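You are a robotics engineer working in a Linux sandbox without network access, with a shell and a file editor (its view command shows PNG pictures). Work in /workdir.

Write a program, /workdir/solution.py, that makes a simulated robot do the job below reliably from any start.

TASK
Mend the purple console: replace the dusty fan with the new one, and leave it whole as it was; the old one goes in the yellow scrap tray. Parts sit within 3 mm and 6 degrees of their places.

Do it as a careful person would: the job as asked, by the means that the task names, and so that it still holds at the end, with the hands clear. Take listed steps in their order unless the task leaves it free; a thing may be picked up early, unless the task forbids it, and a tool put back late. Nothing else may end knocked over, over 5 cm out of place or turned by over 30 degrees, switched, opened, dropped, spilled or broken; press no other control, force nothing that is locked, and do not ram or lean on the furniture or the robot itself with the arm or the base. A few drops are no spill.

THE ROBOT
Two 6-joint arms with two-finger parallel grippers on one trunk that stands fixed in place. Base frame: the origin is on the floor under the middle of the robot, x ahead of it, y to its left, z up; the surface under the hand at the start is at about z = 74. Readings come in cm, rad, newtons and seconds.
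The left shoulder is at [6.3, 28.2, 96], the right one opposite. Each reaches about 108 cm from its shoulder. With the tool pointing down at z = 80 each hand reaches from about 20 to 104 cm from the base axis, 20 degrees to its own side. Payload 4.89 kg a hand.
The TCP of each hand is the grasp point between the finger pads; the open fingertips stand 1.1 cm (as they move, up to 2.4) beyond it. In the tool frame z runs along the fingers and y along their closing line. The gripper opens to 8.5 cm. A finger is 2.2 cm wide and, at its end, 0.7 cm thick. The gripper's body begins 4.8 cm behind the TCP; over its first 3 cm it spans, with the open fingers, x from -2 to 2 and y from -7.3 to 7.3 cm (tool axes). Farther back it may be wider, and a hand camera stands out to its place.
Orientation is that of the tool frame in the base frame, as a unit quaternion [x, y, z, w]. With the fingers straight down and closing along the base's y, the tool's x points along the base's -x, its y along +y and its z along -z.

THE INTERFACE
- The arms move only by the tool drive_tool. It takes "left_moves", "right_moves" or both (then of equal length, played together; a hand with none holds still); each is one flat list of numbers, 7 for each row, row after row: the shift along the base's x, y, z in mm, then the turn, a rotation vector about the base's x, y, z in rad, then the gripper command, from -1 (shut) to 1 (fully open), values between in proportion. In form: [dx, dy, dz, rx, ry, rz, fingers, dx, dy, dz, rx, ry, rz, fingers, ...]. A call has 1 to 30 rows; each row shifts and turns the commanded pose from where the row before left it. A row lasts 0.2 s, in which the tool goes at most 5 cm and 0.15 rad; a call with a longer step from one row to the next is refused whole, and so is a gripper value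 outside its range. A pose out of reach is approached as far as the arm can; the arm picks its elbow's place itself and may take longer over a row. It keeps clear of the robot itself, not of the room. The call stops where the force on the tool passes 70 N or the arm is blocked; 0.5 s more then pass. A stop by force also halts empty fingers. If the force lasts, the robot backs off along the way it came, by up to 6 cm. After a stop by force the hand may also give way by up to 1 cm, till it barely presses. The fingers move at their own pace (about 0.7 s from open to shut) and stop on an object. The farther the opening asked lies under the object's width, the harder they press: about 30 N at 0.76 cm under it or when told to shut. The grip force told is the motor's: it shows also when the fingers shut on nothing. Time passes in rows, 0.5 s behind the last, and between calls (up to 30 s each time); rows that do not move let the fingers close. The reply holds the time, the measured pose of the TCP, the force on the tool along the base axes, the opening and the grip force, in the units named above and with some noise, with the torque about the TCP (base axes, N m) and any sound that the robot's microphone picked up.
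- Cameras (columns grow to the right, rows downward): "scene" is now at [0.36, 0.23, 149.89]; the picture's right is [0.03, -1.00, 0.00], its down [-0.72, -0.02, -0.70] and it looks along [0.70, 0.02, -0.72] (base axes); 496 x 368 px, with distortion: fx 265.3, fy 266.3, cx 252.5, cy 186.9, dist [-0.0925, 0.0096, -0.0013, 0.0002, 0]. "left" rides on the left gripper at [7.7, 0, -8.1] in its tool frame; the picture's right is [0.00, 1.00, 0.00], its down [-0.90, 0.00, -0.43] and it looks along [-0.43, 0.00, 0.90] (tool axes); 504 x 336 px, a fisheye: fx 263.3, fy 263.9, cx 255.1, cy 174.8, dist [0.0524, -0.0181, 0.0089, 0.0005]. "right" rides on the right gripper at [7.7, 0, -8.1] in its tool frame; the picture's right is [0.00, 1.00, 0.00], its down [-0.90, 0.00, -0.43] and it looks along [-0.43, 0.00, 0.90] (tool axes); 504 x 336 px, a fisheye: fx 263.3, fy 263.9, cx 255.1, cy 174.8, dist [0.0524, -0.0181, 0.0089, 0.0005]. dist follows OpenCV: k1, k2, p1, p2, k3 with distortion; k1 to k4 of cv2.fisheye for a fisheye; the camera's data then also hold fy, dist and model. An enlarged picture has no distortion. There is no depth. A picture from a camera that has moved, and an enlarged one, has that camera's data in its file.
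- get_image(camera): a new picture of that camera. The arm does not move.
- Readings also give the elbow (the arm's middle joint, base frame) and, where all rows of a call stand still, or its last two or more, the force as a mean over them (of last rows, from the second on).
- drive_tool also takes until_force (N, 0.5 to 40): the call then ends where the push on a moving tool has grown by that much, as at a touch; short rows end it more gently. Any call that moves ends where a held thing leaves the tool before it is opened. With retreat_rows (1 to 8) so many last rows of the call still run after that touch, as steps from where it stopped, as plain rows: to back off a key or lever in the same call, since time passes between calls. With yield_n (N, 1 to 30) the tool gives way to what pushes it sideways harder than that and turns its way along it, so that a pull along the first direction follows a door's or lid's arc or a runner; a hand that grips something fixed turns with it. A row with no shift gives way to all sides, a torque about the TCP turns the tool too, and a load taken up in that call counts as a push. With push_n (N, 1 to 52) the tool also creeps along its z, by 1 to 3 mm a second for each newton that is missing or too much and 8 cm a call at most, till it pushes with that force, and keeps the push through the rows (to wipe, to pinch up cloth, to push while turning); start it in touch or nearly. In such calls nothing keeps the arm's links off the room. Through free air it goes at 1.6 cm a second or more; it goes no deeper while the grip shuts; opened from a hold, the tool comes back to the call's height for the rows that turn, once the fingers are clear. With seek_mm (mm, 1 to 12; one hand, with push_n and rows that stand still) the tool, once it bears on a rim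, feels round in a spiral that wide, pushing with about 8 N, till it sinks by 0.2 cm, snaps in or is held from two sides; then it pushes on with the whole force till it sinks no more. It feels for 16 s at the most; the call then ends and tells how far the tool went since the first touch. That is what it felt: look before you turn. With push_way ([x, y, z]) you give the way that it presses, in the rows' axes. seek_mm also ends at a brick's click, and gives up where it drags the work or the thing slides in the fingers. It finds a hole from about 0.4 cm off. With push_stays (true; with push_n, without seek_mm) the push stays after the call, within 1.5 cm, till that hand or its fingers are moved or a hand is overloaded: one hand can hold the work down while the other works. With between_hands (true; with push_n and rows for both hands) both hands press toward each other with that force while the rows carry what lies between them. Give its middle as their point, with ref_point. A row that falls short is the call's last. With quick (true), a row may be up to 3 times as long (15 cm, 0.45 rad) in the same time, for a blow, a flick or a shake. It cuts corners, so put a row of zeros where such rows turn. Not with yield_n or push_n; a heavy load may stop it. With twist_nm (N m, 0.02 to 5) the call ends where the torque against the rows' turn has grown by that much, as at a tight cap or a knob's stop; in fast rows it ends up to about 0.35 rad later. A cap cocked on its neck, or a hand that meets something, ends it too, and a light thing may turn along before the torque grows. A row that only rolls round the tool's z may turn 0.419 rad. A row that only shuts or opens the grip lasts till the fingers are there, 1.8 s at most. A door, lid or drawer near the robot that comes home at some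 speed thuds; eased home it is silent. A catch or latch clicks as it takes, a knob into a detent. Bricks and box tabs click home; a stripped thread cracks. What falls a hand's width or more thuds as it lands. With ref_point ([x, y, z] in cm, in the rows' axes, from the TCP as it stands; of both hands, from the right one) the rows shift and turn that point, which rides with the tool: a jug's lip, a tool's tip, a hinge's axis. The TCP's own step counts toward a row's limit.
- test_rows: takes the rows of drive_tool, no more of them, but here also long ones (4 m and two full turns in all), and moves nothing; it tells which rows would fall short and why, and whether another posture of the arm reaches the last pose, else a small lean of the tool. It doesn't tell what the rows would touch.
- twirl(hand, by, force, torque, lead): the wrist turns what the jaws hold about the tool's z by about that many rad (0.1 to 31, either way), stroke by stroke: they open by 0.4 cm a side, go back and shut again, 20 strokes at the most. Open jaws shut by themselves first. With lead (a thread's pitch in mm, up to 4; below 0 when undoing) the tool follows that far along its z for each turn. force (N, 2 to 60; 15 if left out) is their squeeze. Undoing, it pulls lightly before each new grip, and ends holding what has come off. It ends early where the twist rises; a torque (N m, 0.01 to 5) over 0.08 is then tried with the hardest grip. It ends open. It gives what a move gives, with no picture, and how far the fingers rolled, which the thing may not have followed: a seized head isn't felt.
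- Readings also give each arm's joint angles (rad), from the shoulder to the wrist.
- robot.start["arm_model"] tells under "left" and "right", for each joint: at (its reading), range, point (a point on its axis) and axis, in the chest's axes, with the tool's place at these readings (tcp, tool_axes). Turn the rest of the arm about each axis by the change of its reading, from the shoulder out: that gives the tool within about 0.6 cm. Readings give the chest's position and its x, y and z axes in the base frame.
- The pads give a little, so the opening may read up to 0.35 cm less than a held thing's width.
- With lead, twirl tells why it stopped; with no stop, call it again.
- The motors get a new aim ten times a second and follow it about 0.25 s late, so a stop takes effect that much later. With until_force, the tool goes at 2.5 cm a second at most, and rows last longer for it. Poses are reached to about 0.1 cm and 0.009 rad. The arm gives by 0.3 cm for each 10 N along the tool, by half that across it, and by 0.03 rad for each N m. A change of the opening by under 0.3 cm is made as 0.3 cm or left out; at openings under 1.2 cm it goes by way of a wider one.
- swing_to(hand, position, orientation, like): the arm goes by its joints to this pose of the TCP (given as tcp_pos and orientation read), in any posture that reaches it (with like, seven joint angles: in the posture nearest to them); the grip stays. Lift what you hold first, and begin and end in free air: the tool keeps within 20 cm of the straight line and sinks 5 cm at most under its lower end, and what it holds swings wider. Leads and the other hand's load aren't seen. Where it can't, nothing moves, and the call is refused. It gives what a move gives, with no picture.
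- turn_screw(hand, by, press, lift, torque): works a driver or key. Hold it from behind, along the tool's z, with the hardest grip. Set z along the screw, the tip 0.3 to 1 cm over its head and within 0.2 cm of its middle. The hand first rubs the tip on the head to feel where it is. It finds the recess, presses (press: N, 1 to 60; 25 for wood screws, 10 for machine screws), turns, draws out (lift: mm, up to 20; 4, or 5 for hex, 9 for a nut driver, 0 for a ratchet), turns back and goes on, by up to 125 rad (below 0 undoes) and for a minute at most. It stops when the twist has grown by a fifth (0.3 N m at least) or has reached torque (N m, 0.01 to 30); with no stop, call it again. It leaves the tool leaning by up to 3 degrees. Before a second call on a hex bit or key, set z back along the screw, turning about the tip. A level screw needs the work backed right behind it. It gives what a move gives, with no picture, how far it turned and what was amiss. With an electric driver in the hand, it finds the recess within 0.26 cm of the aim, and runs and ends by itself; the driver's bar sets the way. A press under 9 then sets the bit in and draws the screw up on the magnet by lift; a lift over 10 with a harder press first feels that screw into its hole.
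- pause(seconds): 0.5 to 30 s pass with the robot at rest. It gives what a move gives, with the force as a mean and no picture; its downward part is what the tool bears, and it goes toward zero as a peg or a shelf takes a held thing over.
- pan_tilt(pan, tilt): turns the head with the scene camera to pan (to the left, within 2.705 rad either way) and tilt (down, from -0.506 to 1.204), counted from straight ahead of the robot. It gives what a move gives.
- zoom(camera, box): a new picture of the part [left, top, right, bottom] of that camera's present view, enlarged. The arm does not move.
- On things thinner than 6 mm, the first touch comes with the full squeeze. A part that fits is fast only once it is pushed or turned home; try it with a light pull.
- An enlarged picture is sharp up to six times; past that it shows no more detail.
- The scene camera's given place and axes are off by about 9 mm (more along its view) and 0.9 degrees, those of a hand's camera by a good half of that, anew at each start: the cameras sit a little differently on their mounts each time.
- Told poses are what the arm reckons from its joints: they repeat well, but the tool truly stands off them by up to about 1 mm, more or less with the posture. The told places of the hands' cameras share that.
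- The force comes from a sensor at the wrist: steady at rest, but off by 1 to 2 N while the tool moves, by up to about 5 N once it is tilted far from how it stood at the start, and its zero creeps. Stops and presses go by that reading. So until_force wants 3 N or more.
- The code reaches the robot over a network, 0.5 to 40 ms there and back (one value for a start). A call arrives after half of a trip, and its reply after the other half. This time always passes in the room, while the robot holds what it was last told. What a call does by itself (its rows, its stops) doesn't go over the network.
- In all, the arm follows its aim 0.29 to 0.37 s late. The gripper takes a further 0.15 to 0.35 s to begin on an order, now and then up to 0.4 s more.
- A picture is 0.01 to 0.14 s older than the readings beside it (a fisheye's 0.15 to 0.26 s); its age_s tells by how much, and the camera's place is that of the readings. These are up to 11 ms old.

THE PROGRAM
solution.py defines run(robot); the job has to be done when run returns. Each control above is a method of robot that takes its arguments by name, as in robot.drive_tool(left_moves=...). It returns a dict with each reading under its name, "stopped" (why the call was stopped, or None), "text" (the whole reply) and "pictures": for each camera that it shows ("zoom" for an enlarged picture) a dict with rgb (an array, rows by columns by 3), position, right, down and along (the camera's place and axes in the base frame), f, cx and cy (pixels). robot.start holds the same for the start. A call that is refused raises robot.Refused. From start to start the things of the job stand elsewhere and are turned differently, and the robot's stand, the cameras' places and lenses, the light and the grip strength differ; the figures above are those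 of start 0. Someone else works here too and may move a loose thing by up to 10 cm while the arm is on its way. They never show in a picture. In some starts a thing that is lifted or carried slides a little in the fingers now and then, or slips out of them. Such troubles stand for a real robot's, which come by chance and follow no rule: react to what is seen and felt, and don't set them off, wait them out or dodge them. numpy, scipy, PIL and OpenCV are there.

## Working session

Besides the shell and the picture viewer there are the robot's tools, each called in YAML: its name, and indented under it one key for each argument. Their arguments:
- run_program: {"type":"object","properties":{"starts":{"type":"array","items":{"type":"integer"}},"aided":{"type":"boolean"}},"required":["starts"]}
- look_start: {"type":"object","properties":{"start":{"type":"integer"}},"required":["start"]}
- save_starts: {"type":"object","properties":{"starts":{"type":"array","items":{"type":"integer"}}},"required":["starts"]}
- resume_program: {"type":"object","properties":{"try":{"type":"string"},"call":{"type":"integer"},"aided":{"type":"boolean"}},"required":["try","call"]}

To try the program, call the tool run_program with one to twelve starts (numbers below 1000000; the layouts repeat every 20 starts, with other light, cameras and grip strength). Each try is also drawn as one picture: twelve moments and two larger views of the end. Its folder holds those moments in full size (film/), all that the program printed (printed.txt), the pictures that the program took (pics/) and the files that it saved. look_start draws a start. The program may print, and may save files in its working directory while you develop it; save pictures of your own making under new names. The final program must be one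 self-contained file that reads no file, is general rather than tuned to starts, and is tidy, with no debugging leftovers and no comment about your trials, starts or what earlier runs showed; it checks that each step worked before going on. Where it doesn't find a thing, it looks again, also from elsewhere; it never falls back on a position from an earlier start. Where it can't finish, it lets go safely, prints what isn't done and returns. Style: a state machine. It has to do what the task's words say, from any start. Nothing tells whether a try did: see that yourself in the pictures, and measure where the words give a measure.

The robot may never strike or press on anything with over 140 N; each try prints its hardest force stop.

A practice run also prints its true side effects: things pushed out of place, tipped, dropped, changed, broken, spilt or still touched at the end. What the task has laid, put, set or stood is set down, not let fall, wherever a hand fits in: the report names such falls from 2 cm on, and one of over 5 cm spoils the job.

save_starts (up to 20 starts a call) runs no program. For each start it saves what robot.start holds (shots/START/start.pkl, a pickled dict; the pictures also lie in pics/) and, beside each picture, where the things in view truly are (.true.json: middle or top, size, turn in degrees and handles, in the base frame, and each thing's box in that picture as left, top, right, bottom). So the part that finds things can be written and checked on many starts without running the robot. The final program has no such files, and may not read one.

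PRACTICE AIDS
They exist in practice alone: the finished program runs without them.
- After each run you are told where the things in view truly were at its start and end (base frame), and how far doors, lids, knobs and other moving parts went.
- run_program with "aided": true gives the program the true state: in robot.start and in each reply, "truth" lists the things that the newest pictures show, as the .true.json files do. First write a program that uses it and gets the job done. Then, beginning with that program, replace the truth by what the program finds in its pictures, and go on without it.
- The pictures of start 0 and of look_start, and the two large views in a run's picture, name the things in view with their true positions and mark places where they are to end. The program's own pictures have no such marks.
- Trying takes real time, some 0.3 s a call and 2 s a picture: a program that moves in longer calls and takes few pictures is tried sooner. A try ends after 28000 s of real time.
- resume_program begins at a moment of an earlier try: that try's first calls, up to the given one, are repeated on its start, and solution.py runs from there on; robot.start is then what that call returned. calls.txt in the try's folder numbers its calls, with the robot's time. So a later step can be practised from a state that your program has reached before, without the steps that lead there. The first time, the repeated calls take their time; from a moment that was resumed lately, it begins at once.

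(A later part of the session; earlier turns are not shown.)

```bash
cd /workdir && cut -c1-170 runs/019_start6/log.txt | sed -n 1,140p
```

```text
SURVEY cover step 0 #0 t=0
   #1 2.4 l8  (42.03 48.00 103.97 y-0.1 t-0.2,-0.0) F [0.6, -0.2, -0.8] g 8.52  
CALIBRATE cover step 0 #3 t=2.4
   #4 5.1 r9  (70.56 2.58 96.20 y0.0 t0.0,-0.0) F [-0.2, 0.0, -0.5] g 0.0  
  see p2 cover (69.42 2.90 76.35 y-0.6 t-0.0,0.2) a=0.93 0.95/0.95/0.92/0.95 2.0s TRUE 69.5 3.0 76.5 y0 t0
  mount [-0.    0.   -0.14] [-0.0028  0.0003  0.0001] (69.44 2.90 76.50 y-0.6 t0.0,0.0) misfit 0.00
   #6 9.0 r5  (73.13 8.89 88.22 y0.0 t0.0,-0.0) F [0.2, 0.5, 0.1] g 0.0  
  see p3 cover (69.37 2.91 76.54 y-0.5 t0.2,-0.2) a=0.92 0.94/0.95/0.92/0.92 0.1s TRUE 69.5 3.0 76.5 y0 t0
  mount [-0.   0.  -0.1] [-0.0008  0.0019 -0.0078] (69.39 2.90 76.49 y-0.1 t0.0,0.0) misfit 0.13
   #8 11.1 r6  (73.11 -3.09 88.20 y0.0 t0.0,-0.1) F [0.1, 1.3, -0.4] g 0.0  
  see p4 cover (69.45 2.94 76.50 y-0.1 t-0.2,-0.1) a=0.94 0.97/0.94/0.93/0.95 0.0s TRUE 69.5 3.0 76.5 y0 t0
  mount [-0.   -0.04 -0.1 ] [-0.0033  0.0047 -0.0115] (69.42 2.96 76.50 y0.2 t0.0,0.0) misfit 0.27
   #10 14.7 r14  (75.35 5.68 93.26 y90.0 t0.0,0.2) F [0.1, -0.2, -0.7] g 0.0  
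  see p5 cover (69.67 2.80 76.52 y0.3 t-0.1,-0.5) a=0.94 0.97/0.95/0.93/0.94 0.1s TRUE 69.5 3.0 76.5 y0 t0
  mount [ 0.03  0.13 -0.02] [-0.0032  0.0051 -0.0113] (69.61 3.00 76.50 y0.2 t0.0,0.0) misfit 0.27
   #12 16.6 r5  (64.56 6.69 88.25 y90.0 t-0.1,0.1) F [0.7, 0.2, -0.3] g 0.0  
  see p6 cover (69.63 3.05 76.48 y0.2 t-0.0,0.2) a=0.89 0.96/0.94/0.86/0.93 0.0s TRUE 69.5 3.0 76.5 y0 t0
  mount [ 0.08  0.11 -0.04] [-0.0044  0.0032 -0.0098] (69.60 3.01 76.51 y0.1 t0.0,0.0) misfit 0.33
   #14 18.2 r4  (69.58 2.95 84.31 y90.0 t0.0,0.2) F [-0.2, 0.3, -0.1] g 0.0  
   #15 21.3 r21 {'until_force': 4.0} (69.58 2.99 82.92 y90.0 t0.0,0.2) F [-0.2, 0.4, 0.4] g 0.0 TOUCH 
  mount [ 0.08  0.16 -0.15] [-0.0044  0.0032 -0.0098] (69.60 3.01 76.63 y0.1 t0.0,0.0) misfit 0.33
PREPARE cover step 0 #15 t=21.3
INSPECT cover step 0 #15 t=21.3
   #16 22.4 r2  (69.55 2.99 85.84 y90.0 t-0.1,0.1) F [-0.3, 0.2, -0.4] g 0.0  
   #17 23.7 r3  (69.60 3.00 87.80 y90.0 t-0.1,0.1) F [-0.1, 0.5, -1.1] g 5.59  
  see p7 cover (69.61 3.02 76.60 y0.1 t0.2,-0.1) a=0.92 0.95/0.94/0.90/0.93 0.0s TRUE 69.5 3.0 76.5 y0 t0
GRIP cover step 0 #18 t=23.7
   #19 25.1 r3  (69.59 3.01 84.78 y90.0 t-0.1,0.1) F [-0.4, 0.9, -0.2] g 5.59  
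  see p8 cover (69.61 3.02 76.65 y0.1 t0.3,-0.1) a=0.92 0.96/0.94/0.90/0.92 0.0s TRUE 69.5 3.0 76.5 y0 t0
   #21 27.3 r7 {'until_force': 6.0} (69.60 3.02 81.77 y90.0 t-0.1,0.1) F [-0.4, 0.4, 0.0] g 5.59  
   #22 29.3 r1  (69.58 2.99 81.78 y90.0 t0.2,-0.3) F [-3.1, -0.1, 0.4] g 4.2  
UNCLIP cover step 0 #22 t=29.3
   #23 32.8 l13  (51.32 3.02 89.50 y0.2 t-0.2,-29.9) F [-0.4, -1.5, -2.9] g 5.03  
   #24 34.1 l3  (57.88 3.02 80.42 y0.2 t-0.1,-29.9) F [-0.2, -1.6, -2.5] g 5.03  
   #25 36.0 l6  (59.89 2.98 77.43 y0.1 t-0.1,-30.0) F [-0.7, -1.9, -2.2] g 5.03  
   #26 39.0 l20 {'until_force': 4.0} (61.26 3.00 77.40 y0.1 t-0.1,-29.9) F [-1.4, -1.8, -2.6] g 5.03 TOUCH 
   #27 39.9 l1  (61.30 2.98 77.40 y0.1 t-0.1,-29.7) F [-7.9, -1.2, -1.6] g 5.03  
   #28 40.8 r1  (69.59 2.99 81.81 y90.1 t-0.1,-0.2) F [8.6, 1.1, -0.5] g 4.2  
   #29 42.1 r3  (69.58 2.98 81.81 y90.1 t-0.1,-0.2) F [8.5, 0.7, -0.2] g 4.2  
   #30 43.0 r1  (69.55 2.98 81.83 y90.2 t-0.4,-0.2) F [9.3, 1.3, -1.8] g 4.2  
   #31 43.9 r1  (69.52 2.98 81.86 y90.0 t-0.6,-0.3) F [9.9, 2.0, -4.3] g 4.2  
   #32 44.8 r1  (69.53 2.97 81.85 y90.0 t-0.6,-0.3) F [8.2, 1.8, -6.3] g 4.2  
   #33 45.7 r1  (69.31 3.00 82.35 y90.0 t0.1,-0.2) F [-0.4, 0.4, -1.6] g 4.2  ['heard: pop']
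   #34 46.6 r1  (69.62 2.96 82.31 y90.0 t0.1,-0.2) F [-0.5, 0.4, -1.6] g 4.2  
   #35 47.9 l3  (60.08 3.02 77.43 y0.1 t-0.1,-30.0) F [0.6, -1.6, -2.7] g 5.03  
   #36 49.4 l4  (51.08 3.06 89.40 y0.2 t-0.2,-30.0) F [0.4, -1.9, -2.7] g 5.03  
   #37 52.7 l13  (41.92 47.94 103.94 y-0.3 t-0.1,-0.1) F [-0.5, 0.3, -0.9] g 5.03  
LIFT cover step 0 #37 t=52.7
   #38 54.2 r4 {'until_force': 5.0} (69.58 2.99 83.38 y90.0 t0.1,-0.2) F [0.2, 0.5, -1.7] g 4.2  
   #39 55.4 r2  (69.59 2.99 83.37 y90.0 t0.1,-0.2) F [0.1, 0.3, -1.8] g 4.2  
  held p9 cover (69.65 2.98 78.24 y0.1 t0.2,-0.2) slid (0.06 -0.05 -0.01 y-0.0 t-0.3,-0.3) a=0.88 0.93/0.95/0.90/0.85 TRUE 69.6 3.0 78.1 y0 t0
PARK cover step 0 #40 t=55.4
   #41 56.7 r2  (69.55 2.97 85.27 y90.0 t0.1,-0.2) F [-0.3, 0.2, -1.9] g 4.2  
   #42 61.6 r21  (48.38 -16.02 80.42 y90.0 t0.4,-0.2) F [-0.4, 0.3, -1.2] g 4.2  
   #43 62.7 r2  (48.38 -16.02 80.42 y90.0 t0.4,-0.2) F [-0.2, 0.7, -1.4] g 4.2  
  held p10 cover (48.46 -16.01 75.27 y0.0 t0.3,0.1) slid (0.05 0.02 -0.02 y-0.0 t0.1,-0.1) a=0.90 0.93/0.97/0.88/0.90 TRUE 48.3 -16.0 75.2 y0 t0
   #45 63.7 r1 {'until_force': 5.0} (48.27 -16.00 79.90 y90.0 t0.4,-0.2) F [-0.2, 0.2, -0.6] g 4.2  
   #46 65.5 r10 {'until_force': 4.0} (48.36 -16.00 79.25 y90.0 t0.2,-0.2) F [-1.0, 0.3, 1.2] g 4.2 TOUCH 
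   #47 66.8 r1  (48.37 -16.00 79.25 y90.0 t0.7,-0.2) F [-0.4, 0.2, -0.2] g 5.32  
PREPARE cover step 0 #47 t=66.8
INSPECT cover step 0 #47 t=66.8
   #48 68.1 r3  (48.33 -16.05 85.78 y90.0 t0.5,0.2) F [-0.1, 0.0, -0.6] g 5.32  
   #49 69.4 r3  (48.39 -16.05 85.81 y90.0 t0.5,0.2) F [-0.1, 0.2, -0.1] g 5.59  
   #50 70.7 r3  (48.39 -16.06 85.82 y90.0 t-0.3,-0.6) F [-0.1, 0.2, -0.2] g 5.59  
  see p11 cover (48.47 -16.00 74.09 y0.1 t0.2,-0.1) a=0.93 0.93/0.96/0.93/0.93 0.0s TRUE 48.3 -16.0 74.0 y0 t0
PREPARE air duct step 1 #51 t=70.7
INSPECT air duct step 1 #51 t=70.7
   #52 73.5 r10  (69.62 3.03 86.13 y90.0 t-0.1,-0.4) F [-0.5, 0.3, -0.5] g 7.12  
  see p12 case (70.11 3.19 74.74 y-0.0 t-0.1,0.0) a=0.69 0.66/0.65/0.80/0.78 2.5s TRUE 69.7 2.9 74.7 y0 t0
  see p12 air duct (69.77 2.86 78.06 y0.1 t0.1,-0.3) a=0.89 1.00/0.92/0.87/0.88/0.89 0.1s TRUE 69.7 2.9 77.9 y0 t0
GRIP air duct step 1 #53 t=73.5
   #54 77.5 r3  (69.83 2.84 83.21 y90.0 t-0.1,-0.4) F [0.1, 0.4, -0.3] g 7.12  
   #55 78.8 r3  (69.75 2.88 83.13 y90.0 t0.0,0.2) F [-0.4, 0.1, -0.2] g 7.12  
  see p13 air duct (69.74 2.93 78.06 y0.1 t0.1,-0.2) a=0.89 0.99/0.94/0.89/0.90/0.86 0.1s TRUE 69.7 2.9 77.9 y0 t0
   #57 81.1 r7 {'until_force': 6.0} (69.74 2.89 80.12 y90.0 t0.0,0.2) F [-0.2, -0.1, 0.1] g 7.12  
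   #58 83.1 r1  (69.74 2.90 80.13 y90.0 t0.0,0.2) F [-0.2, 0.2, 1.0] g 5.76  
LIFT air duct step 1 #58 t=83.1
   #59 84.6 r4 {'until_force': 5.0} (69.75 2.91 81.15 y90.0 t0.0,0.2) F [-0.4, 0.0, -1.0] g 5.76  
   #60 85.7 r2  (69.74 2.91 81.14 y90.0 t0.0,0.2) F [-0.3, 0.0, -0.7] g 5.76  
  held p14 air duct (69.81 2.91 79.07 y0.2 t0.1,-0.1) slid (0.07 -0.05 -0.01 y0.1 t0.0,-0.1) a=0.88 0.99/0.89/0.95/0.98/0.83 TRUE 69.7 2.9 78.9 y0 t0
PARK air duct step 1 #61 t=85.7
   #62 86.8 r1  (69.72 2.90 81.88 y90.0 t0.0,0.2) F [-0.4, -0.1, -1.3] g 5.76  
   #63 90.7 r16  (51.71 16.27 77.35 y90.0 t0.0,0.2) F [-0.6, -0.3, -0.1] g 5.76  
   #64 91.8 r2  (51.72 16.26 77.34 y90.0 t0.0,0.2) F [-0.8, -0.1, 0.1] g 5.76  
  held p15 air duct (51.80 16.27 75.31 y0.2 t-0.1,-0.1) slid (0.01 0.02 0.04 y-0.0 t-0.2,0.0) a=0.85 0.97/0.89/0.98/0.98/0.78 TRUE 51.7 16.3 75.1 y0 t0
   #66 93.0 r2 {'until_force': 5.0} (51.73 16.28 76.80 y90.0 t0.0,0.2) F [-0.1, 0.3, 0.1] g 5.76  
   #67 94.7 r10 {'until_force': 4.0} (51.74 16.31 76.21 y90.0 t0.0,0.2) F [0.2, -0.4, 0.7] g 5.76 TOUCH 
   #68 96.0 r1  (51.74 16.32 76.20 y90.0 t0.0,0.2) F [0.3, -0.1, -0.4] g 6.92  
PREPARE air duct step 1 #68 t=96.0
INSPECT air duct step 1 #68 t=96.0
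   #69 97.6 r4  (51.71 16.29 85.79 y90.0 t0.0,0.2) F [-0.5, 0.0, -0.9] g 6.92  
   #70 98.9 r3  (51.83 16.28 85.82 y90.0 t0.0,0.2) F [-0.3, 0.1, -1.1] g 7.24  
  see p16 air duct (51.81 16.32 74.13 y0.1 t0.1,-0.2) a=0.91 0.94/0.96/0.98/0.89/0.91 0.1s TRUE 51.7 16.3 74.0 y0 t0
PREPARE fan bracket step 2 #71 t=98.9
INSPECT fan bracket step 2 #71 t=98.9
   #72 102.6 r14  (70.14 6.67 85.79 y-0.1 t-0.0,0.2) F [-0.2, -0.2, -0.6] g 2.92  
  see p17 case (69.80 2.93 74.81 y0.1 t-0.1,-0.1) a=0.90 0.95/0.93/0.87/0.96 0.2s TRUE 69.7 2.9 74.7 y0 t0
  see p17 fan bracket (69.73 6.54 77.42 y0.1 t0.1,0.3) a=0.94 0.98/0.98/0.92 0.0s TRUE 69.7 6.5 77.1 y0 t0
GRIP fan bracket step 2 #73 t=102.6
   #74 104.3 r3  (69.80 6.45 82.79 y-0.1 t-0.0,0.2) F [-0.2, -0.1, -0.3] g 2.92  
   #75 105.6 r3  (69.80 6.53 82.89 y0.3 t-0.0,-0.2) F [-0.4, 0.4, -0.1] g 2.92  
  see p18 fan bracket (69.78 6.55 77.30 y0.1 t-0.4,0.0) a=0.98 0.97/0.99/0.98 0.0s TRUE 69.7 6.5 77.1 y0 t0
   #77 107.9 r7 {'until_force': 6.0} (69.80 6.47 79.82 y0.3 t-0.0,-0.2) F [-0.6, -0.3, -0.1] g 2.92  
   #78 109.2 r1  (69.80 6.56 79.84 y0.3 t-0.0,-0.2) F [-0.5, -0.2, 1.3] g 1.6  
UNCLIP fan bracket step 2 #78 t=109.2
   #79 110.5 r3  (69.80 6.55 79.83 y0.3 t-0.0,-0.2) F [-0.3, -0.4, 0.4] g 1.6  ['heard: pop']
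   #80 111.4 r1  (69.82 6.56 79.99 y0.3 t-0.0,-0.2) F [0.0, -0.1, -0.7] g 1.6  
LIFT fan bracket step 2 #80 t=111.4
   #81 112.9 r4 {'until_force': 5.0} (69.82 6.57 81.02 y0.3 t-0.0,-0.2) F [-0.8, -0.6, -0.9] g 1.6  
   #82 114.0 r2  (69.82 6.58 81.03 y0.3 t-0.0,-0.2) F [-0.8, -0.3, -0.8] g 1.6  
  held p19 fan bracket (69.73 6.57 78.51 y0.3 t-0.0,0.2) slid (-0.07 -0.09 0.01 y0.3 t-0.0,0.2) a=0.88 0.85/0.94/0.97 TRUE 69.7 6.5 78.3 y0 t0
PARK fan bracket step 2 #83 t=114.0
   #84 115.0 r1  (69.80 6.50 81.58 y0.3 t-0.0,-0.2) F [-0.3, 0.0, -0.6] g 1.6  
   #85 118.1 r12  (50.46 2.88 77.91 y0.5 t-0.2,-0.6) F [-0.5, -0.4, -1.2] g 1.6  
   #86 119.2 r2  (50.43 2.89 77.89 y0.5 t-0.3,-0.7) F [-0.8, -0.4, -1.2] g 1.6  
  held p20 fan bracket (50.40 2.84 75.30 y0.5 t-0.4,-0.4) slid (0.03 -0.02 -0.07 y0.0 t0.0,-0.2) a=0.75 0.89/0.72/0.73 TRUE 50.3 2.8 75.2 y0 t0
   #88 120.2 r1 {'until_force': 5.0} (50.41 2.85 77.43 y0.3 t-0.2,-0.7) F [-0.6, -0.3, -0.6] g 1.6  
   #89 122.0 r10 {'until_force': 4.0} (50.43 2.85 76.72 y0.3 t-0.2,-0.7) F [0.0, 0.5, 0.2] g 1.6 TOUCH 
   #90 123.1 r1  (50.43 2.85 76.72 y0.3 t-0.3,-0.7) F [0.2, 0.6, -0.1] g 2.69  
PREPARE fan bracket step 2 #90 t=123.1
INSPECT fan bracket step 2 #90 t=123.1
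   #91 124.7 r4  (50.32 2.90 85.81 y0.3 t-0.3,-0.7) F [0.2, 0.4, -0.2] g 2.69  
   #92 126.0 r3  (50.34 2.91 85.82 y0.5 t-0.3,-0.2) F [0.2, 0.0, -0.5] g 2.99  
  see p21 fan bracket (50.40 2.81 74.19 y0.5 t-0.4,0.4) a=0.85 0.86/0.82/0.97 0.0s TRUE 50.3 2.8 74.0 y0 t0
PREPARE dusty fan step 3 #93 t=126.0
   #94 128.5 r10  (70.10 20.39 94.72 y-0.1 t0.2,0.0) F [-0.6, 0.2, -0.3] g 8.52  
   #95 129.4 r3  (70.15 20.40 94.80 y-0.1 t0.3,0.0) F [-0.6, 0.4, 0.0] g 8.52  
   #96 130.8 r3  (70.27 20.39 94.69 y-0.1 t0.1,-0.3) F [-0.2, 0.1, -0.3] g 8.52  
  see p22 scrap tray (69.67 21.24 74.84 y0.2 t-0.0,0.0) a=0.98 0.99/0.98 0.6s TRUE 69.5 21.2 74.7 y0 t0
INSPECT dusty fan step 3 #97 t=130.8
   #98 135.0 r14  (69.99 4.79 85.94 y90.4 t-0.3,0.2) F [-0.2, 0.2, -0.8] g 6.92  
   #99 136.3 r3  (69.77 4.49 85.83 y90.4 t-0.3,0.2) F [0.5, -0.1, -1.0] g 6.92  
  see p23 case (69.81 2.94 74.80 y0.1 t0.1,-0.0) a=0.85 0.81/0.95/0.83/0.93 0.3s TRUE 69.7 2.9 74.7 y0 t0
  see p23 dusty fan (69.80 6.47 75.52 y-0.1 t-0.5,-1.0) a=0.84 0.84/0.79/0.97/0.94 0.1s TRUE 69.7 6.5 75.3 y0 t0
GRIP dusty fan step 3 #100 t=136.3
   #101 138.4 r4  (69.70 4.52 81.28 y90.4 t-0.3,0.2) F [0.0, -0.2, 0.3] g 6.92  
   #102 139.7 r3  (69.81 4.49 81.41 y89.9 t0.2,0.2) F [0.3, 0.3, -0.3] g 6.92  
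  see p24 dusty fan (69.77 6.50 75.50 y0.1 t0.1,-0.1) a=0.93 0.99/0.90/0.97/0.99 0.1s TRUE 69.7 6.5 75.3 y0 t0
   #104 142.0 r7 {'until_force': 6.0} (69.83 4.50 78.42 y89.9 t0.2,0.2) F [-0.4, -0.1, -0.4] g 6.92  
   #105 144.2 r1  (69.80 4.50 78.42 y89.9 t0.3,0.2) F [-0.4, -0.4, -0.2] g 5.59  
```

```bash
cd /workdir && awk '/^FIT cover/{c++} c>=1' runs/019_start3/log.txt | cut -c1-175 | head -42; echo ......; grep -E "see p[0-9]+ case" runs/019_start3/log.txt | cut -c1-150 | tail -22
```

```text
FIT cover step 7 #263 t=364.5
   #264 365.6 r1  (48.95 -20.87 80.30 y89.8 t-0.2,0.2) F [-0.1, -0.1, -0.6] g 4.19  
   #265 370.5 r21  (69.94 -2.01 85.04 y89.4 t-0.1,0.4) F [-0.6, 0.5, -0.6] g 4.19  
   #266 371.6 r2  (69.94 -2.02 85.05 y89.4 t-0.1,0.4) F [-0.7, 0.5, -0.6] g 4.19  
  held p69 cover (69.94 -2.01 79.93 y-0.4 t0.0,-0.1) slid (0.00 -0.03 -0.01 y0.0 t0.1,0.0) a=0.87 0.94/0.96/0.88/0.84 TRUE 70.0 -2.1 79.9 y0 t0
   #268 373.8 r7 {'until_force': 5.0} (69.97 -2.00 82.50 y89.4 t-0.1,0.4) F [0.1, 0.0, -1.2] g 4.19  
   #269 374.9 r2  (69.97 -2.00 82.52 y89.4 t-0.1,0.4) F [0.0, -0.1, -1.1] g 4.19  
  held p70 cover (70.00 -2.01 77.40 y-0.5 t-0.1,-0.2) slid (0.03 -0.03 0.00 y-0.1 t-0.1,-0.0) a=0.89 0.95/0.95/0.88/0.87 TRUE 70.0 -2.1 77.4 y0 t0
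   #271 376.2 r3  (69.97 -2.00 82.51 y89.4 t-0.1,0.4) F [0.0, 0.2, -0.9] g 4.19  
   #272 377.5 r3  (69.97 -1.88 82.66 y89.8 t-0.2,-0.1) F [-0.1, 0.1, -1.2] g 4.19  
   #273 378.8 r3  (69.97 -1.87 82.62 y89.4 t0.4,0.4) F [-0.1, -0.2, -0.9] g 4.19  
   #274 380.8 r10 {'until_force': 4.0} (69.98 -1.94 82.10 y89.4 t-0.0,0.2) F [-0.1, 0.0, 0.6] g 4.19 TOUCH 
   #275 381.8 r2  (69.98 -1.94 82.10 y89.4 t0.1,0.2) F [-0.6, -0.5, 1.3] g 4.19  
  held p71 cover (69.98 -1.93 76.95 y-0.5 t0.1,0.0) slid (-0.02 0.00 -0.03 y-0.0 t0.1,0.0) a=0.85 0.92/0.95/0.82/0.85 TRUE 70.0 -2.0 76.9 y0 t0
   #277 393.2 r3 {'push_n': 8.0, 'seek_mm': 4.0} (69.68 -1.98 81.76 y88.5 t-1.2,1.3) F [0.3, -0.4, 1.4] g 4.19 stopped in row 3 (right hand): it sank and bears again, or is he
   #278 394.3 r2  (69.68 -1.98 81.77 y88.5 t-1.2,1.3) F [0.2, 0.0, -0.1] g 4.19  
  held p72 cover (69.76 -2.06 76.64 y-1.2 t-0.2,-0.6) slid (-0.03 0.01 0.02 y0.1 t0.7,0.6) a=0.88 0.93/0.95/0.90/0.86 TRUE 69.7 -2.1 76.6 y-1 t1
   #280 395.7 r3  (69.66 -1.99 82.66 y88.5 t-1.1,1.4) F [0.0, -0.1, -1.5] g 4.19  
   #281 396.8 r2  (69.66 -1.99 82.65 y88.5 t-1.1,1.4) F [0.1, -0.3, -1.3] g 4.19  
  held p73 cover (69.74 -2.08 77.55 y-1.2 t-0.3,-0.6) slid (0.01 0.00 0.03 y-0.0 t0.0,-0.1) a=0.88 0.93/0.95/0.86/0.87 TRUE 69.7 -2.1 77.4 y-1 t1
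   #283 397.8 r1 {'until_force': 5.0} (69.99 -1.83 82.54 y89.6 t-0.7,0.9) F [0.0, -0.1, -0.4] g 4.19  
   #284 398.9 r2  (69.98 -1.84 82.55 y89.6 t-0.7,0.9) F [-0.1, -0.2, -0.3] g 4.19  
  held p74 cover (70.02 -1.86 77.43 y-0.2 t0.2,-0.2) slid (-0.01 0.02 -0.02 y-0.1 t0.1,0.1) a=0.87 0.92/0.95/0.87/0.85 TRUE 70.0 -1.9 77.4 y0 t0
   #286 400.3 r3  (69.98 -1.84 82.54 y89.6 t-0.7,0.9) F [-0.2, 0.0, -0.4] g 4.19  
   #287 401.6 r3  (69.98 -1.92 82.71 y89.7 t-0.6,1.4) F [0.3, -0.3, -0.9] g 4.19  
   #288 402.9 r3  (69.96 -1.93 82.62 y89.6 t-0.7,0.9) F [0.6, -0.2, -0.4] g 4.19  
   #289 404.8 r11 {'until_force': 4.0} (70.01 -1.94 82.07 y89.6 t-0.6,0.9) F [0.6, -0.2, 0.5] g 4.19 TOUCH 
   #290 405.9 r2  (70.01 -1.94 82.07 y89.6 t-0.6,0.9) F [0.1, -0.2, 0.3] g 4.19  
  held p75 cover (70.02 -1.94 76.95 y-0.2 t0.1,-0.0) slid (-0.01 0.02 0.00 y-0.0 t-0.1,-0.0) a=0.87 0.94/0.95/0.84/0.84 TRUE 70.0 -2.0 77.0 y0 t0
   #292 415.4 r3 {'push_n': 8.0, 'seek_mm': 4.0} (69.44 -2.48 81.80 y88.2 t-1.5,0.1) F [-0.2, -0.4, 0.6] g 4.19 stopped in row 3 (right hand): it sank and bears again, or is h
   #293 416.5 r2  (69.46 -2.47 81.81 y88.4 t-1.6,0.1) F [0.0, -0.3, 0.6] g 4.19  
  held p76 cover (69.55 -2.42 76.68 y-1.6 t0.8,-0.9) slid (-0.01 -0.02 -0.01 y-0.2 t-0.1,0.2) a=0.88 0.93/0.95/0.88/0.86 TRUE 69.5 -2.5 76.5 y-2 t1
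   #295 417.9 r3  (69.44 -2.48 82.75 y88.3 t-1.7,0.1) F [0.4, -0.1, -1.7] g 4.19  
   #296 418.9 r2  (69.45 -2.48 82.76 y88.3 t-1.7,0.1) F [0.3, -0.2, -1.8] g 4.19  
  held p77 cover (69.56 -2.41 77.67 y-1.6 t0.9,-1.0) slid (0.01 0.02 0.03 y0.1 t0.0,-0.0) a=0.88 0.94/0.96/0.88/0.85 TRUE 69.5 -2.5 77.5 y-2 t1
   #298 420.3 r3 {'until_force': 5.0} (69.99 -1.90 82.52 y89.8 t-1.1,0.9) F [-0.1, -0.4, -1.1] g 4.19  
   #299 421.4 r2  (69.98 -1.91 82.55 y89.7 t-1.1,0.8) F [-0.1, 0.0, -1.1] g 4.19  
  held p78 cover (70.03 -1.93 77.46 y-0.2 t0.1,-0.4) slid (-0.01 -0.03 0.01 y0.1 t-0.1,0.0) a=0.87 0.95/0.95/0.85/0.85 TRUE 70.0 -2.0 77.4 y0 t0
   #301 422.8 r3  (69.98 -1.91 82.55 y89.7 t-1.1,0.8) F [-0.3, 0.0, -1.1] g 4.19  
   #302 424.7 r11 {'until_force': 4.0} (69.98 -1.87 82.09 y89.8 t-0.8,0.6) F [-0.1, -0.2, 0.7] g 4.19 TOUCH 
   #303 425.8 r2  (69.95 -1.87 82.11 y89.8 t-1.1,0.7) F [-0.6, -0.6, 0.9] g 4.19  
  held p79 cover (70.02 -1.89 76.97 y-0.1 t0.2,-0.3) slid (0.03 0.00 -0.05 y-0.1 t0.0,-0.1) a=0.87 0.92/0.95/0.86/0.85 TRUE 70.0 -1.9 77.0 y0 t0
......
  see p65 case (70.01 -1.92 74.71 y-0.3 t0.1,-0.1) a=0.57 0.78/0.49/0.76/0.58 2.2s TRUE 69.7 -2.0 74.7 y0 t0
  see p83 case (69.37 -2.68 74.59 y-1.2 t0.1,0.0) a=0.70 0.58/0.96/0.81/0.93 0.2s TRUE 69.3 -2.5 74.7 y-1 t0
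  see p84 case (69.04 -2.39 74.73 y-1.2 t0.1,-0.1) a=0.53 0.75/0.45/0.72/0.51 2.5s TRUE 69.3 -2.5 74.7 y-1 t0
  see p102 case (70.18 -3.08 74.63 y1.9 t-0.0,-0.0) a=0.72 0.62/0.95/0.78/0.95 2.3s TRUE 70.1 -2.9 74.7 y2 t0
  see p103 case (70.46 -2.70 74.51 y-0.7 t-0.1,0.0) a=0.56 0.58/0.66/0.52/0.65 2.6s TRUE 70.1 -2.9 74.7 y2 t0
  see p107 case (70.21 -2.81 74.71 y2.0 t-0.1,0.0) a=0.84 0.96/0.91/0.77/0.96 0.2s TRUE 70.2 -2.9 74.7 y2 t0
  see p111 case (70.18 -2.84 74.69 y1.9 t0.1,-0.1) a=0.86 0.88/0.97/0.83/0.90 0.2s TRUE 70.2 -2.9 74.7 y2 t0
  see p112 case (70.16 -2.84 74.68 y1.9 t0.1,0.0) a=0.87 0.90/0.97/0.84/0.93 0.2s TRUE 70.2 -2.9 74.7 y2 t0
  see p113 case (70.20 -2.87 74.69 y1.9 t0.1,0.0) a=0.85 0.88/0.97/0.80/0.95 0.2s TRUE 70.2 -2.9 74.7 y2 t0
  see p114 case (70.48 -2.83 74.69 y1.9 t0.1,-0.1) a=0.53 0.79/0.43/0.72/0.58 2.3s TRUE 70.2 -2.9 74.7 y2 t0
  see p118 case (70.24 -2.82 74.69 y2.0 t-0.0,0.1) a=0.86 0.96/0.90/0.81/0.96 0.2s TRUE 70.2 -2.9 74.7 y2 t0
  see p122 case (70.19 -2.83 74.68 y1.9 t0.1,-0.1) a=0.85 0.87/0.97/0.81/0.90 0.3s TRUE 70.2 -2.9 74.7 y2 t0
  see p123 case (70.18 -2.83 74.69 y1.9 t0.1,0.0) a=0.86 0.91/0.97/0.82/0.92 0.3s TRUE 70.2 -2.9 74.7 y2 t0
  see p124 case (70.19 -2.84 74.69 y1.9 t0.1,0.0) a=0.88 0.90/0.97/0.85/0.95 0.2s TRUE 70.2 -2.9 74.7 y2 t0
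  see p125 case (69.91 -2.57 74.71 y2.0 t0.1,-0.1) a=0.51 0.50/0.52/0.51/0.51 2.4s TRUE 70.2 -2.9 74.7 y2 t0
  see p129 case (70.20 -2.80 74.71 y1.9 t-0.0,-0.0) a=0.87 0.97/0.87/0.83/0.96 0.2s TRUE 70.2 -2.9 74.7 y2 t0
  see p133 case (70.23 -2.83 74.68 y1.9 t0.1,-0.1) a=0.87 0.87/0.97/0.85/0.90 0.2s TRUE 70.2 -2.9 74.7 y2 t0
  see p134 case (70.19 -2.86 74.68 y1.9 t0.1,-0.1) a=0.83 0.90/0.97/0.76/0.93 0.2s TRUE 70.2 -2.9 74.7 y2 t0
  see p135 case (70.20 -2.84 74.70 y1.9 t0.1,0.0) a=0.87 0.91/0.97/0.83/0.94 0.2s TRUE 70.2 -2.9 74.7 y2 t0
  see p136 case (69.94 -2.86 74.66 y1.9 t0.0,-0.1) a=0.58 0.79/0.54/0.69/0.52 2.9s TRUE 70.2 -2.9 74.7 y2 t0
  see p151 case (70.88 -3.86 74.67 y4.4 t0.0,-0.0) a=0.76 0.69/0.95/0.78/0.94 2.8s TRUE 70.8 -3.7 74.7 y4 t0
  see p152 case (70.83 -3.29 74.69 y4.3 t0.1,-0.1) a=0.64 0.56/0.92/0.65/0.80 3.0s TRUE 70.8 -3.7 74.7 y4 t0
```

```bash
cd /workdir && awk '/^FIT new fan/{c++} c>=1' runs/019_start4/log.txt | cut -c1-175 | head -125
```

```text
FIT new fan step 4 #158 t=192.4
   #159 193.3 r1  (67.29 -23.20 78.89 y43.2 t0.3,-0.1) F [0.3, 0.0, -0.5] g 5.59  
   #160 196.5 r13  (74.76 -0.68 82.73 y88.7 t0.6,-0.7) F [0.1, -0.2, -0.4] g 5.59  
   #161 197.5 r2  (74.77 -0.68 82.71 y89.1 t0.7,-0.2) F [-0.1, -0.2, -0.3] g 5.59  
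  held p33 new fan (74.83 1.31 79.74 y-0.2 t-0.1,0.3) slid (-0.00 -0.02 0.00 y0.1 t0.0,-0.1) a=0.81 0.98/0.88/0.93/0.99/0.73 TRUE 74.7 1.4 79.7 y0 t0
  see p33 case (74.82 -2.21 74.72 y-0.5 t0.1,-0.0) a=0.86 0.86/0.97/0.82/0.92 0.3s TRUE 74.6 -2.1 74.7 y0 t0
   #163 200.3 r9 {'until_force': 5.0} (74.75 -0.68 79.26 y89.1 t0.7,-0.2) F [0.0, 0.1, -0.3] g 5.59  
   #164 201.3 r2  (74.75 -0.69 79.28 y89.1 t0.7,-0.2) F [0.1, 0.0, 0.0] g 5.59  
  held p34 new fan (74.79 1.24 76.29 y-0.3 t-0.1,0.3) slid (-0.01 -0.06 -0.03 y-0.1 t-0.0,-0.0) a=0.83 0.98/0.88/0.94/0.98/0.74 TRUE 74.6 1.4 76.3 y0 t0
  see p34 case (74.81 -2.22 74.70 y-0.5 t0.0,0.0) a=0.78 0.82/0.97/0.69/0.98 0.3s TRUE 74.6 -2.1 74.7 y0 t0
   #166 202.9 r3  (74.77 -0.57 79.24 y89.1 t0.7,-0.2) F [0.0, 0.0, 0.0] g 5.59  
   #167 204.2 r3  (74.78 -0.58 79.25 y88.5 t0.6,-0.6) F [-0.3, -0.2, -0.1] g 5.59  
   #168 206.8 r11 {'until_force': 4.0} (74.77 -0.58 78.30 y88.5 t0.4,-0.6) F [0.1, -0.1, 0.8] g 5.59 TOUCH 
   #169 207.8 r2  (74.78 -0.58 78.30 y88.5 t0.4,-0.6) F [0.0, -0.1, 0.8] g 5.59  
  held p35 new fan (74.89 1.45 75.27 y-0.9 t0.9,-0.0) slid (0.03 0.09 -0.05 y0.0 t0.7,0.0) a=0.81 0.99/0.89/0.94/0.98/0.71 TRUE 74.7 1.5 75.3 y-1 t1
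  see p35 case (74.83 -2.21 74.71 y-0.5 t0.0,-0.0) a=0.73 0.83/0.97/0.60/0.99 0.3s TRUE 74.6 -2.1 74.7 y0 t0
   #171 209.3 r1  (74.78 -0.59 78.30 y88.5 t0.4,-0.6) F [0.0, -0.2, 0.8] g 6.68  
INSPECT new fan step 4 #171 t=209.3
   #172 210.5 r3  (74.82 -0.72 85.74 y88.5 t0.4,-0.6) F [0.2, 0.2, -0.2] g 6.68  
   #173 211.7 r3  (74.81 -0.71 85.74 y89.0 t-0.2,-0.5) F [0.3, -0.2, -0.1] g 6.99  
  see p36 case (74.80 -2.22 74.69 y-0.5 t0.1,0.0) a=0.86 0.86/0.96/0.84/0.86 0.3s TRUE 74.6 -2.1 74.7 y0 t0
  see p36 new fan (74.86 1.32 75.35 y-1.0 t-0.3,-0.2) a=0.83 0.82/0.79/0.95/0.99/0.80 0.1s TRUE 74.7 1.5 75.3 y-1 t0
PREPARE fan bracket step 5 #174 t=211.7
INSPECT fan bracket step 5 #174 t=211.7
   #175 215.7 r14  (53.84 -2.13 85.67 y-0.3 t0.1,0.0) F [0.4, 0.2, -0.2] g 2.83  
  see p37 fan bracket (53.87 -2.14 74.05 y-0.6 t0.2,0.4) a=0.91 0.89/0.91/0.98 0.0s TRUE 53.7 -2.1 74.0 y0 t0
GRIP fan bracket step 5 #176 t=215.7
   #177 217.3 r4  (53.85 -2.16 79.52 y-0.3 t0.1,0.0) F [-0.2, 0.0, 0.2] g 2.83  
  see p38 fan bracket (53.86 -2.13 74.03 y-0.6 t0.1,0.4) a=0.90 0.88/0.92/0.97 0.0s TRUE 53.7 -2.1 74.0 y0 t0
   #179 219.3 r6 {'until_force': 6.0} (53.84 -2.18 76.50 y-0.3 t0.1,0.0) F [-0.4, 0.0, 0.5] g 2.83  
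   #180 220.5 r1  (53.84 -2.17 76.50 y-0.3 t0.1,0.0) F [-0.1, 0.2, 0.4] g 1.61  
LIFT fan bracket step 5 #180 t=220.5
   #181 221.9 r4 {'until_force': 5.0} (53.87 -2.15 77.51 y-0.3 t0.1,0.0) F [0.1, 0.1, -0.4] g 1.61  
   #182 222.9 r2  (53.86 -2.16 77.50 y-0.3 t0.1,0.0) F [0.0, 0.0, -0.2] g 1.61  
  held p39 fan bracket (53.90 -2.20 74.97 y-0.2 t-0.0,0.2) slid (-0.01 -0.09 -0.01 y0.4 t-0.0,0.1) a=0.77 0.83/0.76/0.77 TRUE 53.7 -2.1 75.0 y0 t0
FIT fan bracket step 5 #183 t=222.9
   #184 223.9 r1  (53.85 -2.12 77.72 y-0.3 t0.1,0.0) F [-0.1, 0.0, -0.4] g 1.61  
   #185 227.1 r13  (74.68 1.35 81.41 y-0.3 t0.1,0.0) F [-0.5, 0.3, -0.2] g 1.61  
   #186 228.1 r2  (74.67 1.35 81.42 y-0.3 t0.1,0.0) F [-0.1, 0.0, -0.3] g 1.61  
  held p40 fan bracket (74.68 1.28 78.94 y-0.3 t-0.0,0.5) slid (-0.03 -0.03 0.05 y-0.1 t-0.0,0.3) a=0.92 0.92/0.93/0.95 TRUE 74.5 1.4 78.9 y0 t0
  see p40 case (74.80 -2.22 74.72 y-0.6 t-0.0,0.1) a=0.81 0.89/0.84/0.77/0.88 0.3s TRUE 74.6 -2.1 74.7 y0 t0
   #188 229.5 r2 {'until_force': 5.0} (74.77 1.45 80.65 y-0.3 t0.1,0.0) F [0.3, 0.1, 0.3] g 1.61  
   #189 230.5 r2  (74.76 1.46 80.63 y-0.3 t0.1,0.0) F [0.0, -0.1, 0.2] g 1.61  
  held p41 fan bracket (74.80 1.40 78.12 y-0.3 t-0.0,0.3) slid (0.03 0.00 -0.03 y-0.0 t0.0,-0.2) a=0.93 0.92/0.94/0.94 TRUE 74.7 1.5 78.1 y0 t0
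  see p41 case (74.79 -2.20 74.70 y-0.6 t-0.0,0.0) a=0.80 0.87/0.85/0.75/0.90 0.3s TRUE 74.6 -2.1 74.7 y0 t0
   #191 232.2 r3  (74.76 1.46 80.63 y-0.3 t0.1,0.0) F [0.1, -0.3, 0.0] g 1.61  
   #192 234.5 r11 {'until_force': 4.0} (74.73 1.44 79.75 y-0.3 t0.1,0.0) F [-0.2, -0.3, 1.3] g 1.61 TOUCH 
   #193 235.5 r2  (74.73 1.44 79.76 y-0.3 t0.1,0.0) F [-0.1, -0.2, 0.8] g 1.61  
  held p42 fan bracket (74.76 1.40 77.27 y-0.3 t-0.0,0.3) slid (-0.01 0.02 0.01 y-0.0 t0.0,0.1) a=0.96 0.97/0.97/0.95 TRUE 74.6 1.5 77.3 y0 t0
  see p42 case (74.80 -2.20 74.71 y-0.6 t-0.0,0.0) a=0.83 0.89/0.86/0.79/0.92 0.2s TRUE 74.6 -2.1 74.7 y0 t0
   #195 238.6 r11 {'until_force': 26.0} (74.79 1.47 79.63 y-0.3 t0.1,-0.3) F [-3.3, -3.4, 21.5] g 1.61  ['heard: snap']
   #196 240.0 r4  (74.79 1.47 79.64 y-0.3 t0.1,-0.2) F [3.1, 0.0, 0.4] g 1.61  
   #197 241.4 r1  (74.74 1.47 79.61 y-0.3 t0.1,-0.2) F [0.1, 0.0, 0.3] g 2.68  
INSPECT fan bracket step 5 #197 t=241.4
   #198 242.7 r3  (74.73 1.46 85.73 y-0.3 t0.1,-0.3) F [-0.3, 0.3, -0.4] g 2.68  
   #199 243.9 r3  (74.84 1.44 85.72 y-0.3 t0.1,-0.3) F [0.2, -0.1, -0.2] g 2.99  
  see p43 case (74.78 -2.19 74.71 y-0.5 t-0.0,0.0) a=0.89 0.96/0.92/0.86/0.97 0.2s TRUE 74.6 -2.1 74.7 y0 t0
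  see p43 fan bracket (74.78 1.41 77.19 y-0.4 t0.2,0.4) a=0.96 0.99/0.98/0.95 0.0s TRUE 74.7 1.5 77.1 y0 t0
PREPARE air duct step 6 #200 t=243.9
INSPECT air duct step 6 #200 t=243.9
   #201 247.7 r14  (55.49 10.89 85.73 y89.4 t0.0,-0.2) F [0.1, -0.4, 0.1] g 7.07  
  see p44 air duct (55.50 10.87 74.05 y-0.8 t-0.0,-0.1) a=0.92 0.96/0.97/0.98/0.90/0.94 0.1s TRUE 55.3 11.0 74.0 y-1 t0
GRIP air duct step 6 #202 t=247.7
   #203 249.4 r4  (55.55 10.94 79.15 y89.2 t0.1,-0.2) F [-0.1, 0.0, 0.4] g 7.07  
   #204 250.6 r3  (55.52 10.85 79.17 y89.4 t0.2,0.3) F [0.0, 0.0, 0.3] g 7.07  
  see p45 air duct (55.49 10.87 74.02 y-0.8 t-0.1,0.0) a=0.91 0.94/0.94/0.98/0.89/0.90 0.1s TRUE 55.3 11.0 74.0 y-1 t0
   #206 252.9 r7 {'until_force': 6.0} (55.51 10.85 76.14 y89.2 t0.2,0.3) F [0.0, -0.2, 0.1] g 7.07  
   #207 254.8 r1  (55.51 10.85 76.15 y89.4 t0.2,0.3) F [0.1, -0.1, 0.2] g 5.77  
LIFT air duct step 6 #207 t=254.8
   #208 256.2 r4 {'until_force': 5.0} (55.51 10.88 77.10 y89.4 t0.2,0.3) F [-0.3, -0.3, -0.7] g 5.77  
   #209 257.2 r2  (55.52 10.88 77.08 y89.4 t0.2,0.3) F [-0.4, -0.2, -0.8] g 5.77  
  held p46 air duct (55.57 10.88 74.98 y-0.9 t-0.2,0.0) slid (0.07 -0.02 0.02 y-0.2 t-0.1,0.0) a=0.89 0.98/0.92/0.98/0.97/0.84 TRUE 55.4 11.0 74.9 y-1 t0
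FIT air duct step 6 #210 t=257.2
   #211 258.1 r1  (55.50 10.87 77.29 y89.4 t0.2,0.3) F [-0.1, -0.2, -0.8] g 5.77  
   #212 262.2 r17  (74.70 -2.28 81.94 y89.8 t-0.2,0.2) F [-0.5, -0.3, 0.1] g 5.77  
   #213 263.2 r2  (74.69 -2.26 81.93 y89.8 t-0.2,0.2) F [-0.3, 0.0, -0.2] g 5.77  
  held p47 air duct (74.73 -2.24 79.80 y-0.3 t0.0,-0.3) slid (-0.02 0.01 -0.03 y0.0 t0.0,0.0) a=0.91 0.99/0.88/0.99/0.97/0.88 TRUE 74.6 -2.1 79.7 y0 t0
  see p47 case (74.79 -2.19 74.70 y-0.5 t-0.0,-0.1) a=0.89 0.89/0.97/0.86/0.93 0.3s TRUE 74.6 -2.1 74.7 y0 t0
   #215 264.8 r3 {'until_force': 5.0} (74.71 -2.26 81.02 y89.8 t-0.2,0.2) F [-0.3, -0.3, -0.2] g 5.77  
   #216 265.9 r2  (74.71 -2.26 81.02 y89.8 t-0.2,0.2) F [-0.4, -0.2, -0.3] g 5.77  
  held p48 air duct (74.77 -2.24 78.92 y-0.3 t0.0,-0.3) slid (0.02 -0.00 0.03 y-0.0 t-0.0,-0.0) a=0.90 0.99/0.87/0.94/0.97/0.89 TRUE 74.6 -2.1 78.9 y0 t0
  see p48 case (74.82 -2.19 74.70 y-0.5 t-0.0,-0.0) a=0.90 0.89/0.97/0.88/0.96 0.3s TRUE 74.6 -2.1 74.7 y0 t0
   #218 267.4 r3  (74.71 -2.26 81.02 y89.8 t-0.2,0.2) F [-0.5, -0.2, -0.6] g 5.77  
   #219 268.7 r3  (74.79 -2.19 80.97 y89.4 t0.4,0.6) F [-0.4, 0.3, -0.1] g 5.77  
   #220 269.9 r3  (74.79 -2.17 81.06 y89.8 t0.4,0.1) F [0.1, 0.0, -0.3] g 5.77  
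   #221 272.3 r11 {'until_force': 4.0} (74.79 -2.16 80.06 y89.8 t-0.1,0.2) F [-0.5, 0.0, 1.3] g 5.77 TOUCH 
   #222 273.4 r2  (74.79 -2.17 80.06 y89.8 t-0.1,0.2) F [0.0, 0.3, -0.1] g 5.77  
  held p49 air duct (74.83 -2.16 77.95 y-0.4 t-0.0,-0.2) slid (-0.01 -0.01 -0.01 y-0.0 t0.0,0.0) a=0.90 0.99/0.89/0.92/0.98/0.88 TRUE 74.7 -2.1 77.9 y0 t0
  see p49 case (74.80 -2.19 74.72 y-0.5 t0.0,0.0) a=0.86 0.85/0.97/0.82/0.98 0.2s TRUE 74.6 -2.1 74.7 y0 t0
   #224 274.9 r1  (74.79 -2.16 80.06 y89.8 t-0.1,0.2) F [0.3, 0.0, -0.3] g 6.97  
INSPECT air duct step 6 #224 t=274.9
   #225 276.1 r3  (74.76 -2.17 85.68 y89.8 t-0.1,0.2) F [-0.1, 0.1, -0.3] g 6.97  
   #226 277.9 r3  (74.76 -2.20 86.01 y89.4 t-0.0,0.2) F [0.1, -0.1, -0.3] g 7.23  
  see p50 case (75.09 -2.20 74.71 y-0.5 t0.0,-0.0) a=0.59 0.78/0.54/0.73/0.56 2.3s TRUE 74.6 -2.1 74.7 y0 t0
  see p50 air duct (74.83 -2.17 77.95 y-0.4 t-0.0,-0.1) a=0.92 1.00/0.95/0.92/0.90/0.94 0.1s TRUE 74.7 -2.1 77.9 y0 t0
PREPARE cover step 7 #227 t=277.9
INSPECT cover step 7 #227 t=277.9
   #228 282.9 r10  (52.15 -21.05 85.67 y89.7 t0.1,-0.1) F [-0.2, 0.1, 0.0] g 5.56  
  see p51 cover (52.10 -21.09 74.02 y-0.1 t-0.0,-0.0) a=0.94 0.94/0.97/0.93/0.95 0.1s TRUE 52.0 -21.0 74.0 y0 t0
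GRIP cover step 7 #229 t=282.9
   #230 284.4 r3  (52.11 -21.17 82.25 y89.7 t0.1,-0.1) F [-0.1, 0.1, 0.0] g 5.56  
   #231 285.6 r3  (52.14 -21.03 82.26 y89.7 t0.1,-0.1) F [-0.2, -0.3, 0.3] g 5.56  
   #232 286.8 r3  (52.05 -21.05 82.21 y90.2 t-0.3,0.0) F [0.1, 0.3, 0.0] g 5.56  
  see p52 cover (52.14 -21.06 74.02 y-0.1 t0.0,-0.1) a=0.93 0.94/0.98/0.91/0.97 0.1s TRUE 52.0 -21.0 74.0 y0 t0
   #234 289.0 r7 {'until_force': 6.0} (52.09 -21.06 79.25 y90.2 t-0.4,-0.1) F [-0.1, 0.0, 0.5] g 5.56  
   #235 290.8 r1  (52.06 -21.04 79.17 y90.2 t-0.3,0.0) F [0.2, 0.0, 0.3] g 4.21  
LIFT cover step 7 #235 t=290.8
   #236 292.2 r4 {'until_force': 5.0} (52.04 -21.05 80.21 y90.2 t-0.2,-0.1) F [0.0, -0.1, -1.1] g 4.21  
   #237 293.2 r2  (52.03 -21.05 80.23 y90.2 t-0.3,0.0) F [0.1, 0.3, -1.2] g 4.21  
  held p53 cover (52.11 -21.05 75.09 y-0.1 t0.1,-0.1) slid (0.04 0.01 0.09 y0.1 t0.1,-0.1) a=0.92 0.95/0.98/0.92/0.90 TRUE 52.0 -21.0 75.1 y0 t0
FIT cover step 7 #238 t=293.2
   #239 294.1 r1  (52.02 -21.04 80.37 y90.2 t-0.2,-0.1) F [0.1, 0.2, -1.3] g 4.21  
   #240 299.1 r22  (74.97 -2.14 85.17 y90.2 t-0.2,0.1) F [-0.2, -0.1, -0.8] g 4.21  
   #241 300.2 r2  (74.96 -2.14 85.17 y90.2 t-0.2,0.1) F [-0.3, 0.0, -1.2] g 4.21  
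  held p54 cover (75.03 -2.12 80.02 y-0.1 t0.0,-0.0) slid (-0.00 0.02 -0.01 y-0.0 t0.0,-0.0) a=0.88 0.95/0.97/0.85/0.85 TRUE 74.9 -2.0 80.0 y0 t0
   #243 302.3 r7 {'until_force': 5.0} (74.97 -2.13 82.66 y90.2 t-0.2,0.1) F [-0.3, 0.0, -0.9] g 4.21  
   #244 303.3 r2  (74.98 -2.12 82.69 y90.2 t-0.2,0.1) F [-0.3, 0.0, -0.7] g 4.21  
  held p55 cover (75.04 -2.14 77.56 y-0.1 t-0.0,-0.0) slid (-0.01 -0.04 0.03 y0.0 t-0.1,0.0) a=0.88 0.95/0.96/0.85/0.85 TRUE 74.9 -2.0 77.5 y0 t0
   #246 304.6 r3  (74.98 -2.13 82.65 y90.2 t-0.2,0.1) F [-0.3, 0.0, -1.1] g 4.21  
   #247 305.9 r3  (75.05 -2.23 82.59 y89.7 t-0.2,0.1) F [-0.5, -0.1, -0.7] g 4.21  
   #248 307.1 r3  (75.05 -2.11 82.66 y89.7 t-0.2,0.1) F [0.0, -0.3, -0.9] g 4.21  
   #249 309.0 r11 {'until_force': 4.0} (75.03 -2.21 82.13 y89.8 t-0.2,-0.0) F [-0.5, 0.0, 1.5] g 4.21 TOUCH 
   #250 310.0 r2  (75.01 -2.21 82.14 y89.8 t-0.2,-0.0) F [-0.4, 0.5, -0.8] g 4.21  
  held p56 cover (75.10 -2.23 76.99 y-0.5 t0.1,0.1) slid (0.04 -0.01 -0.02 y-0.1 t0.1,0.0) a=0.89 0.94/0.96/0.91/0.86 TRUE 74.9 -2.1 77.0 y0 t0
   #252 318.8 r3 {'push_n': 8.0, 'seek_mm': 4.0} (74.81 -2.35 81.77 y89.7 t-1.0,0.2) F [0.3, -0.5, 1.8] g 4.21 stopped in row 3 (right hand): it sank and bears again, or is he
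```

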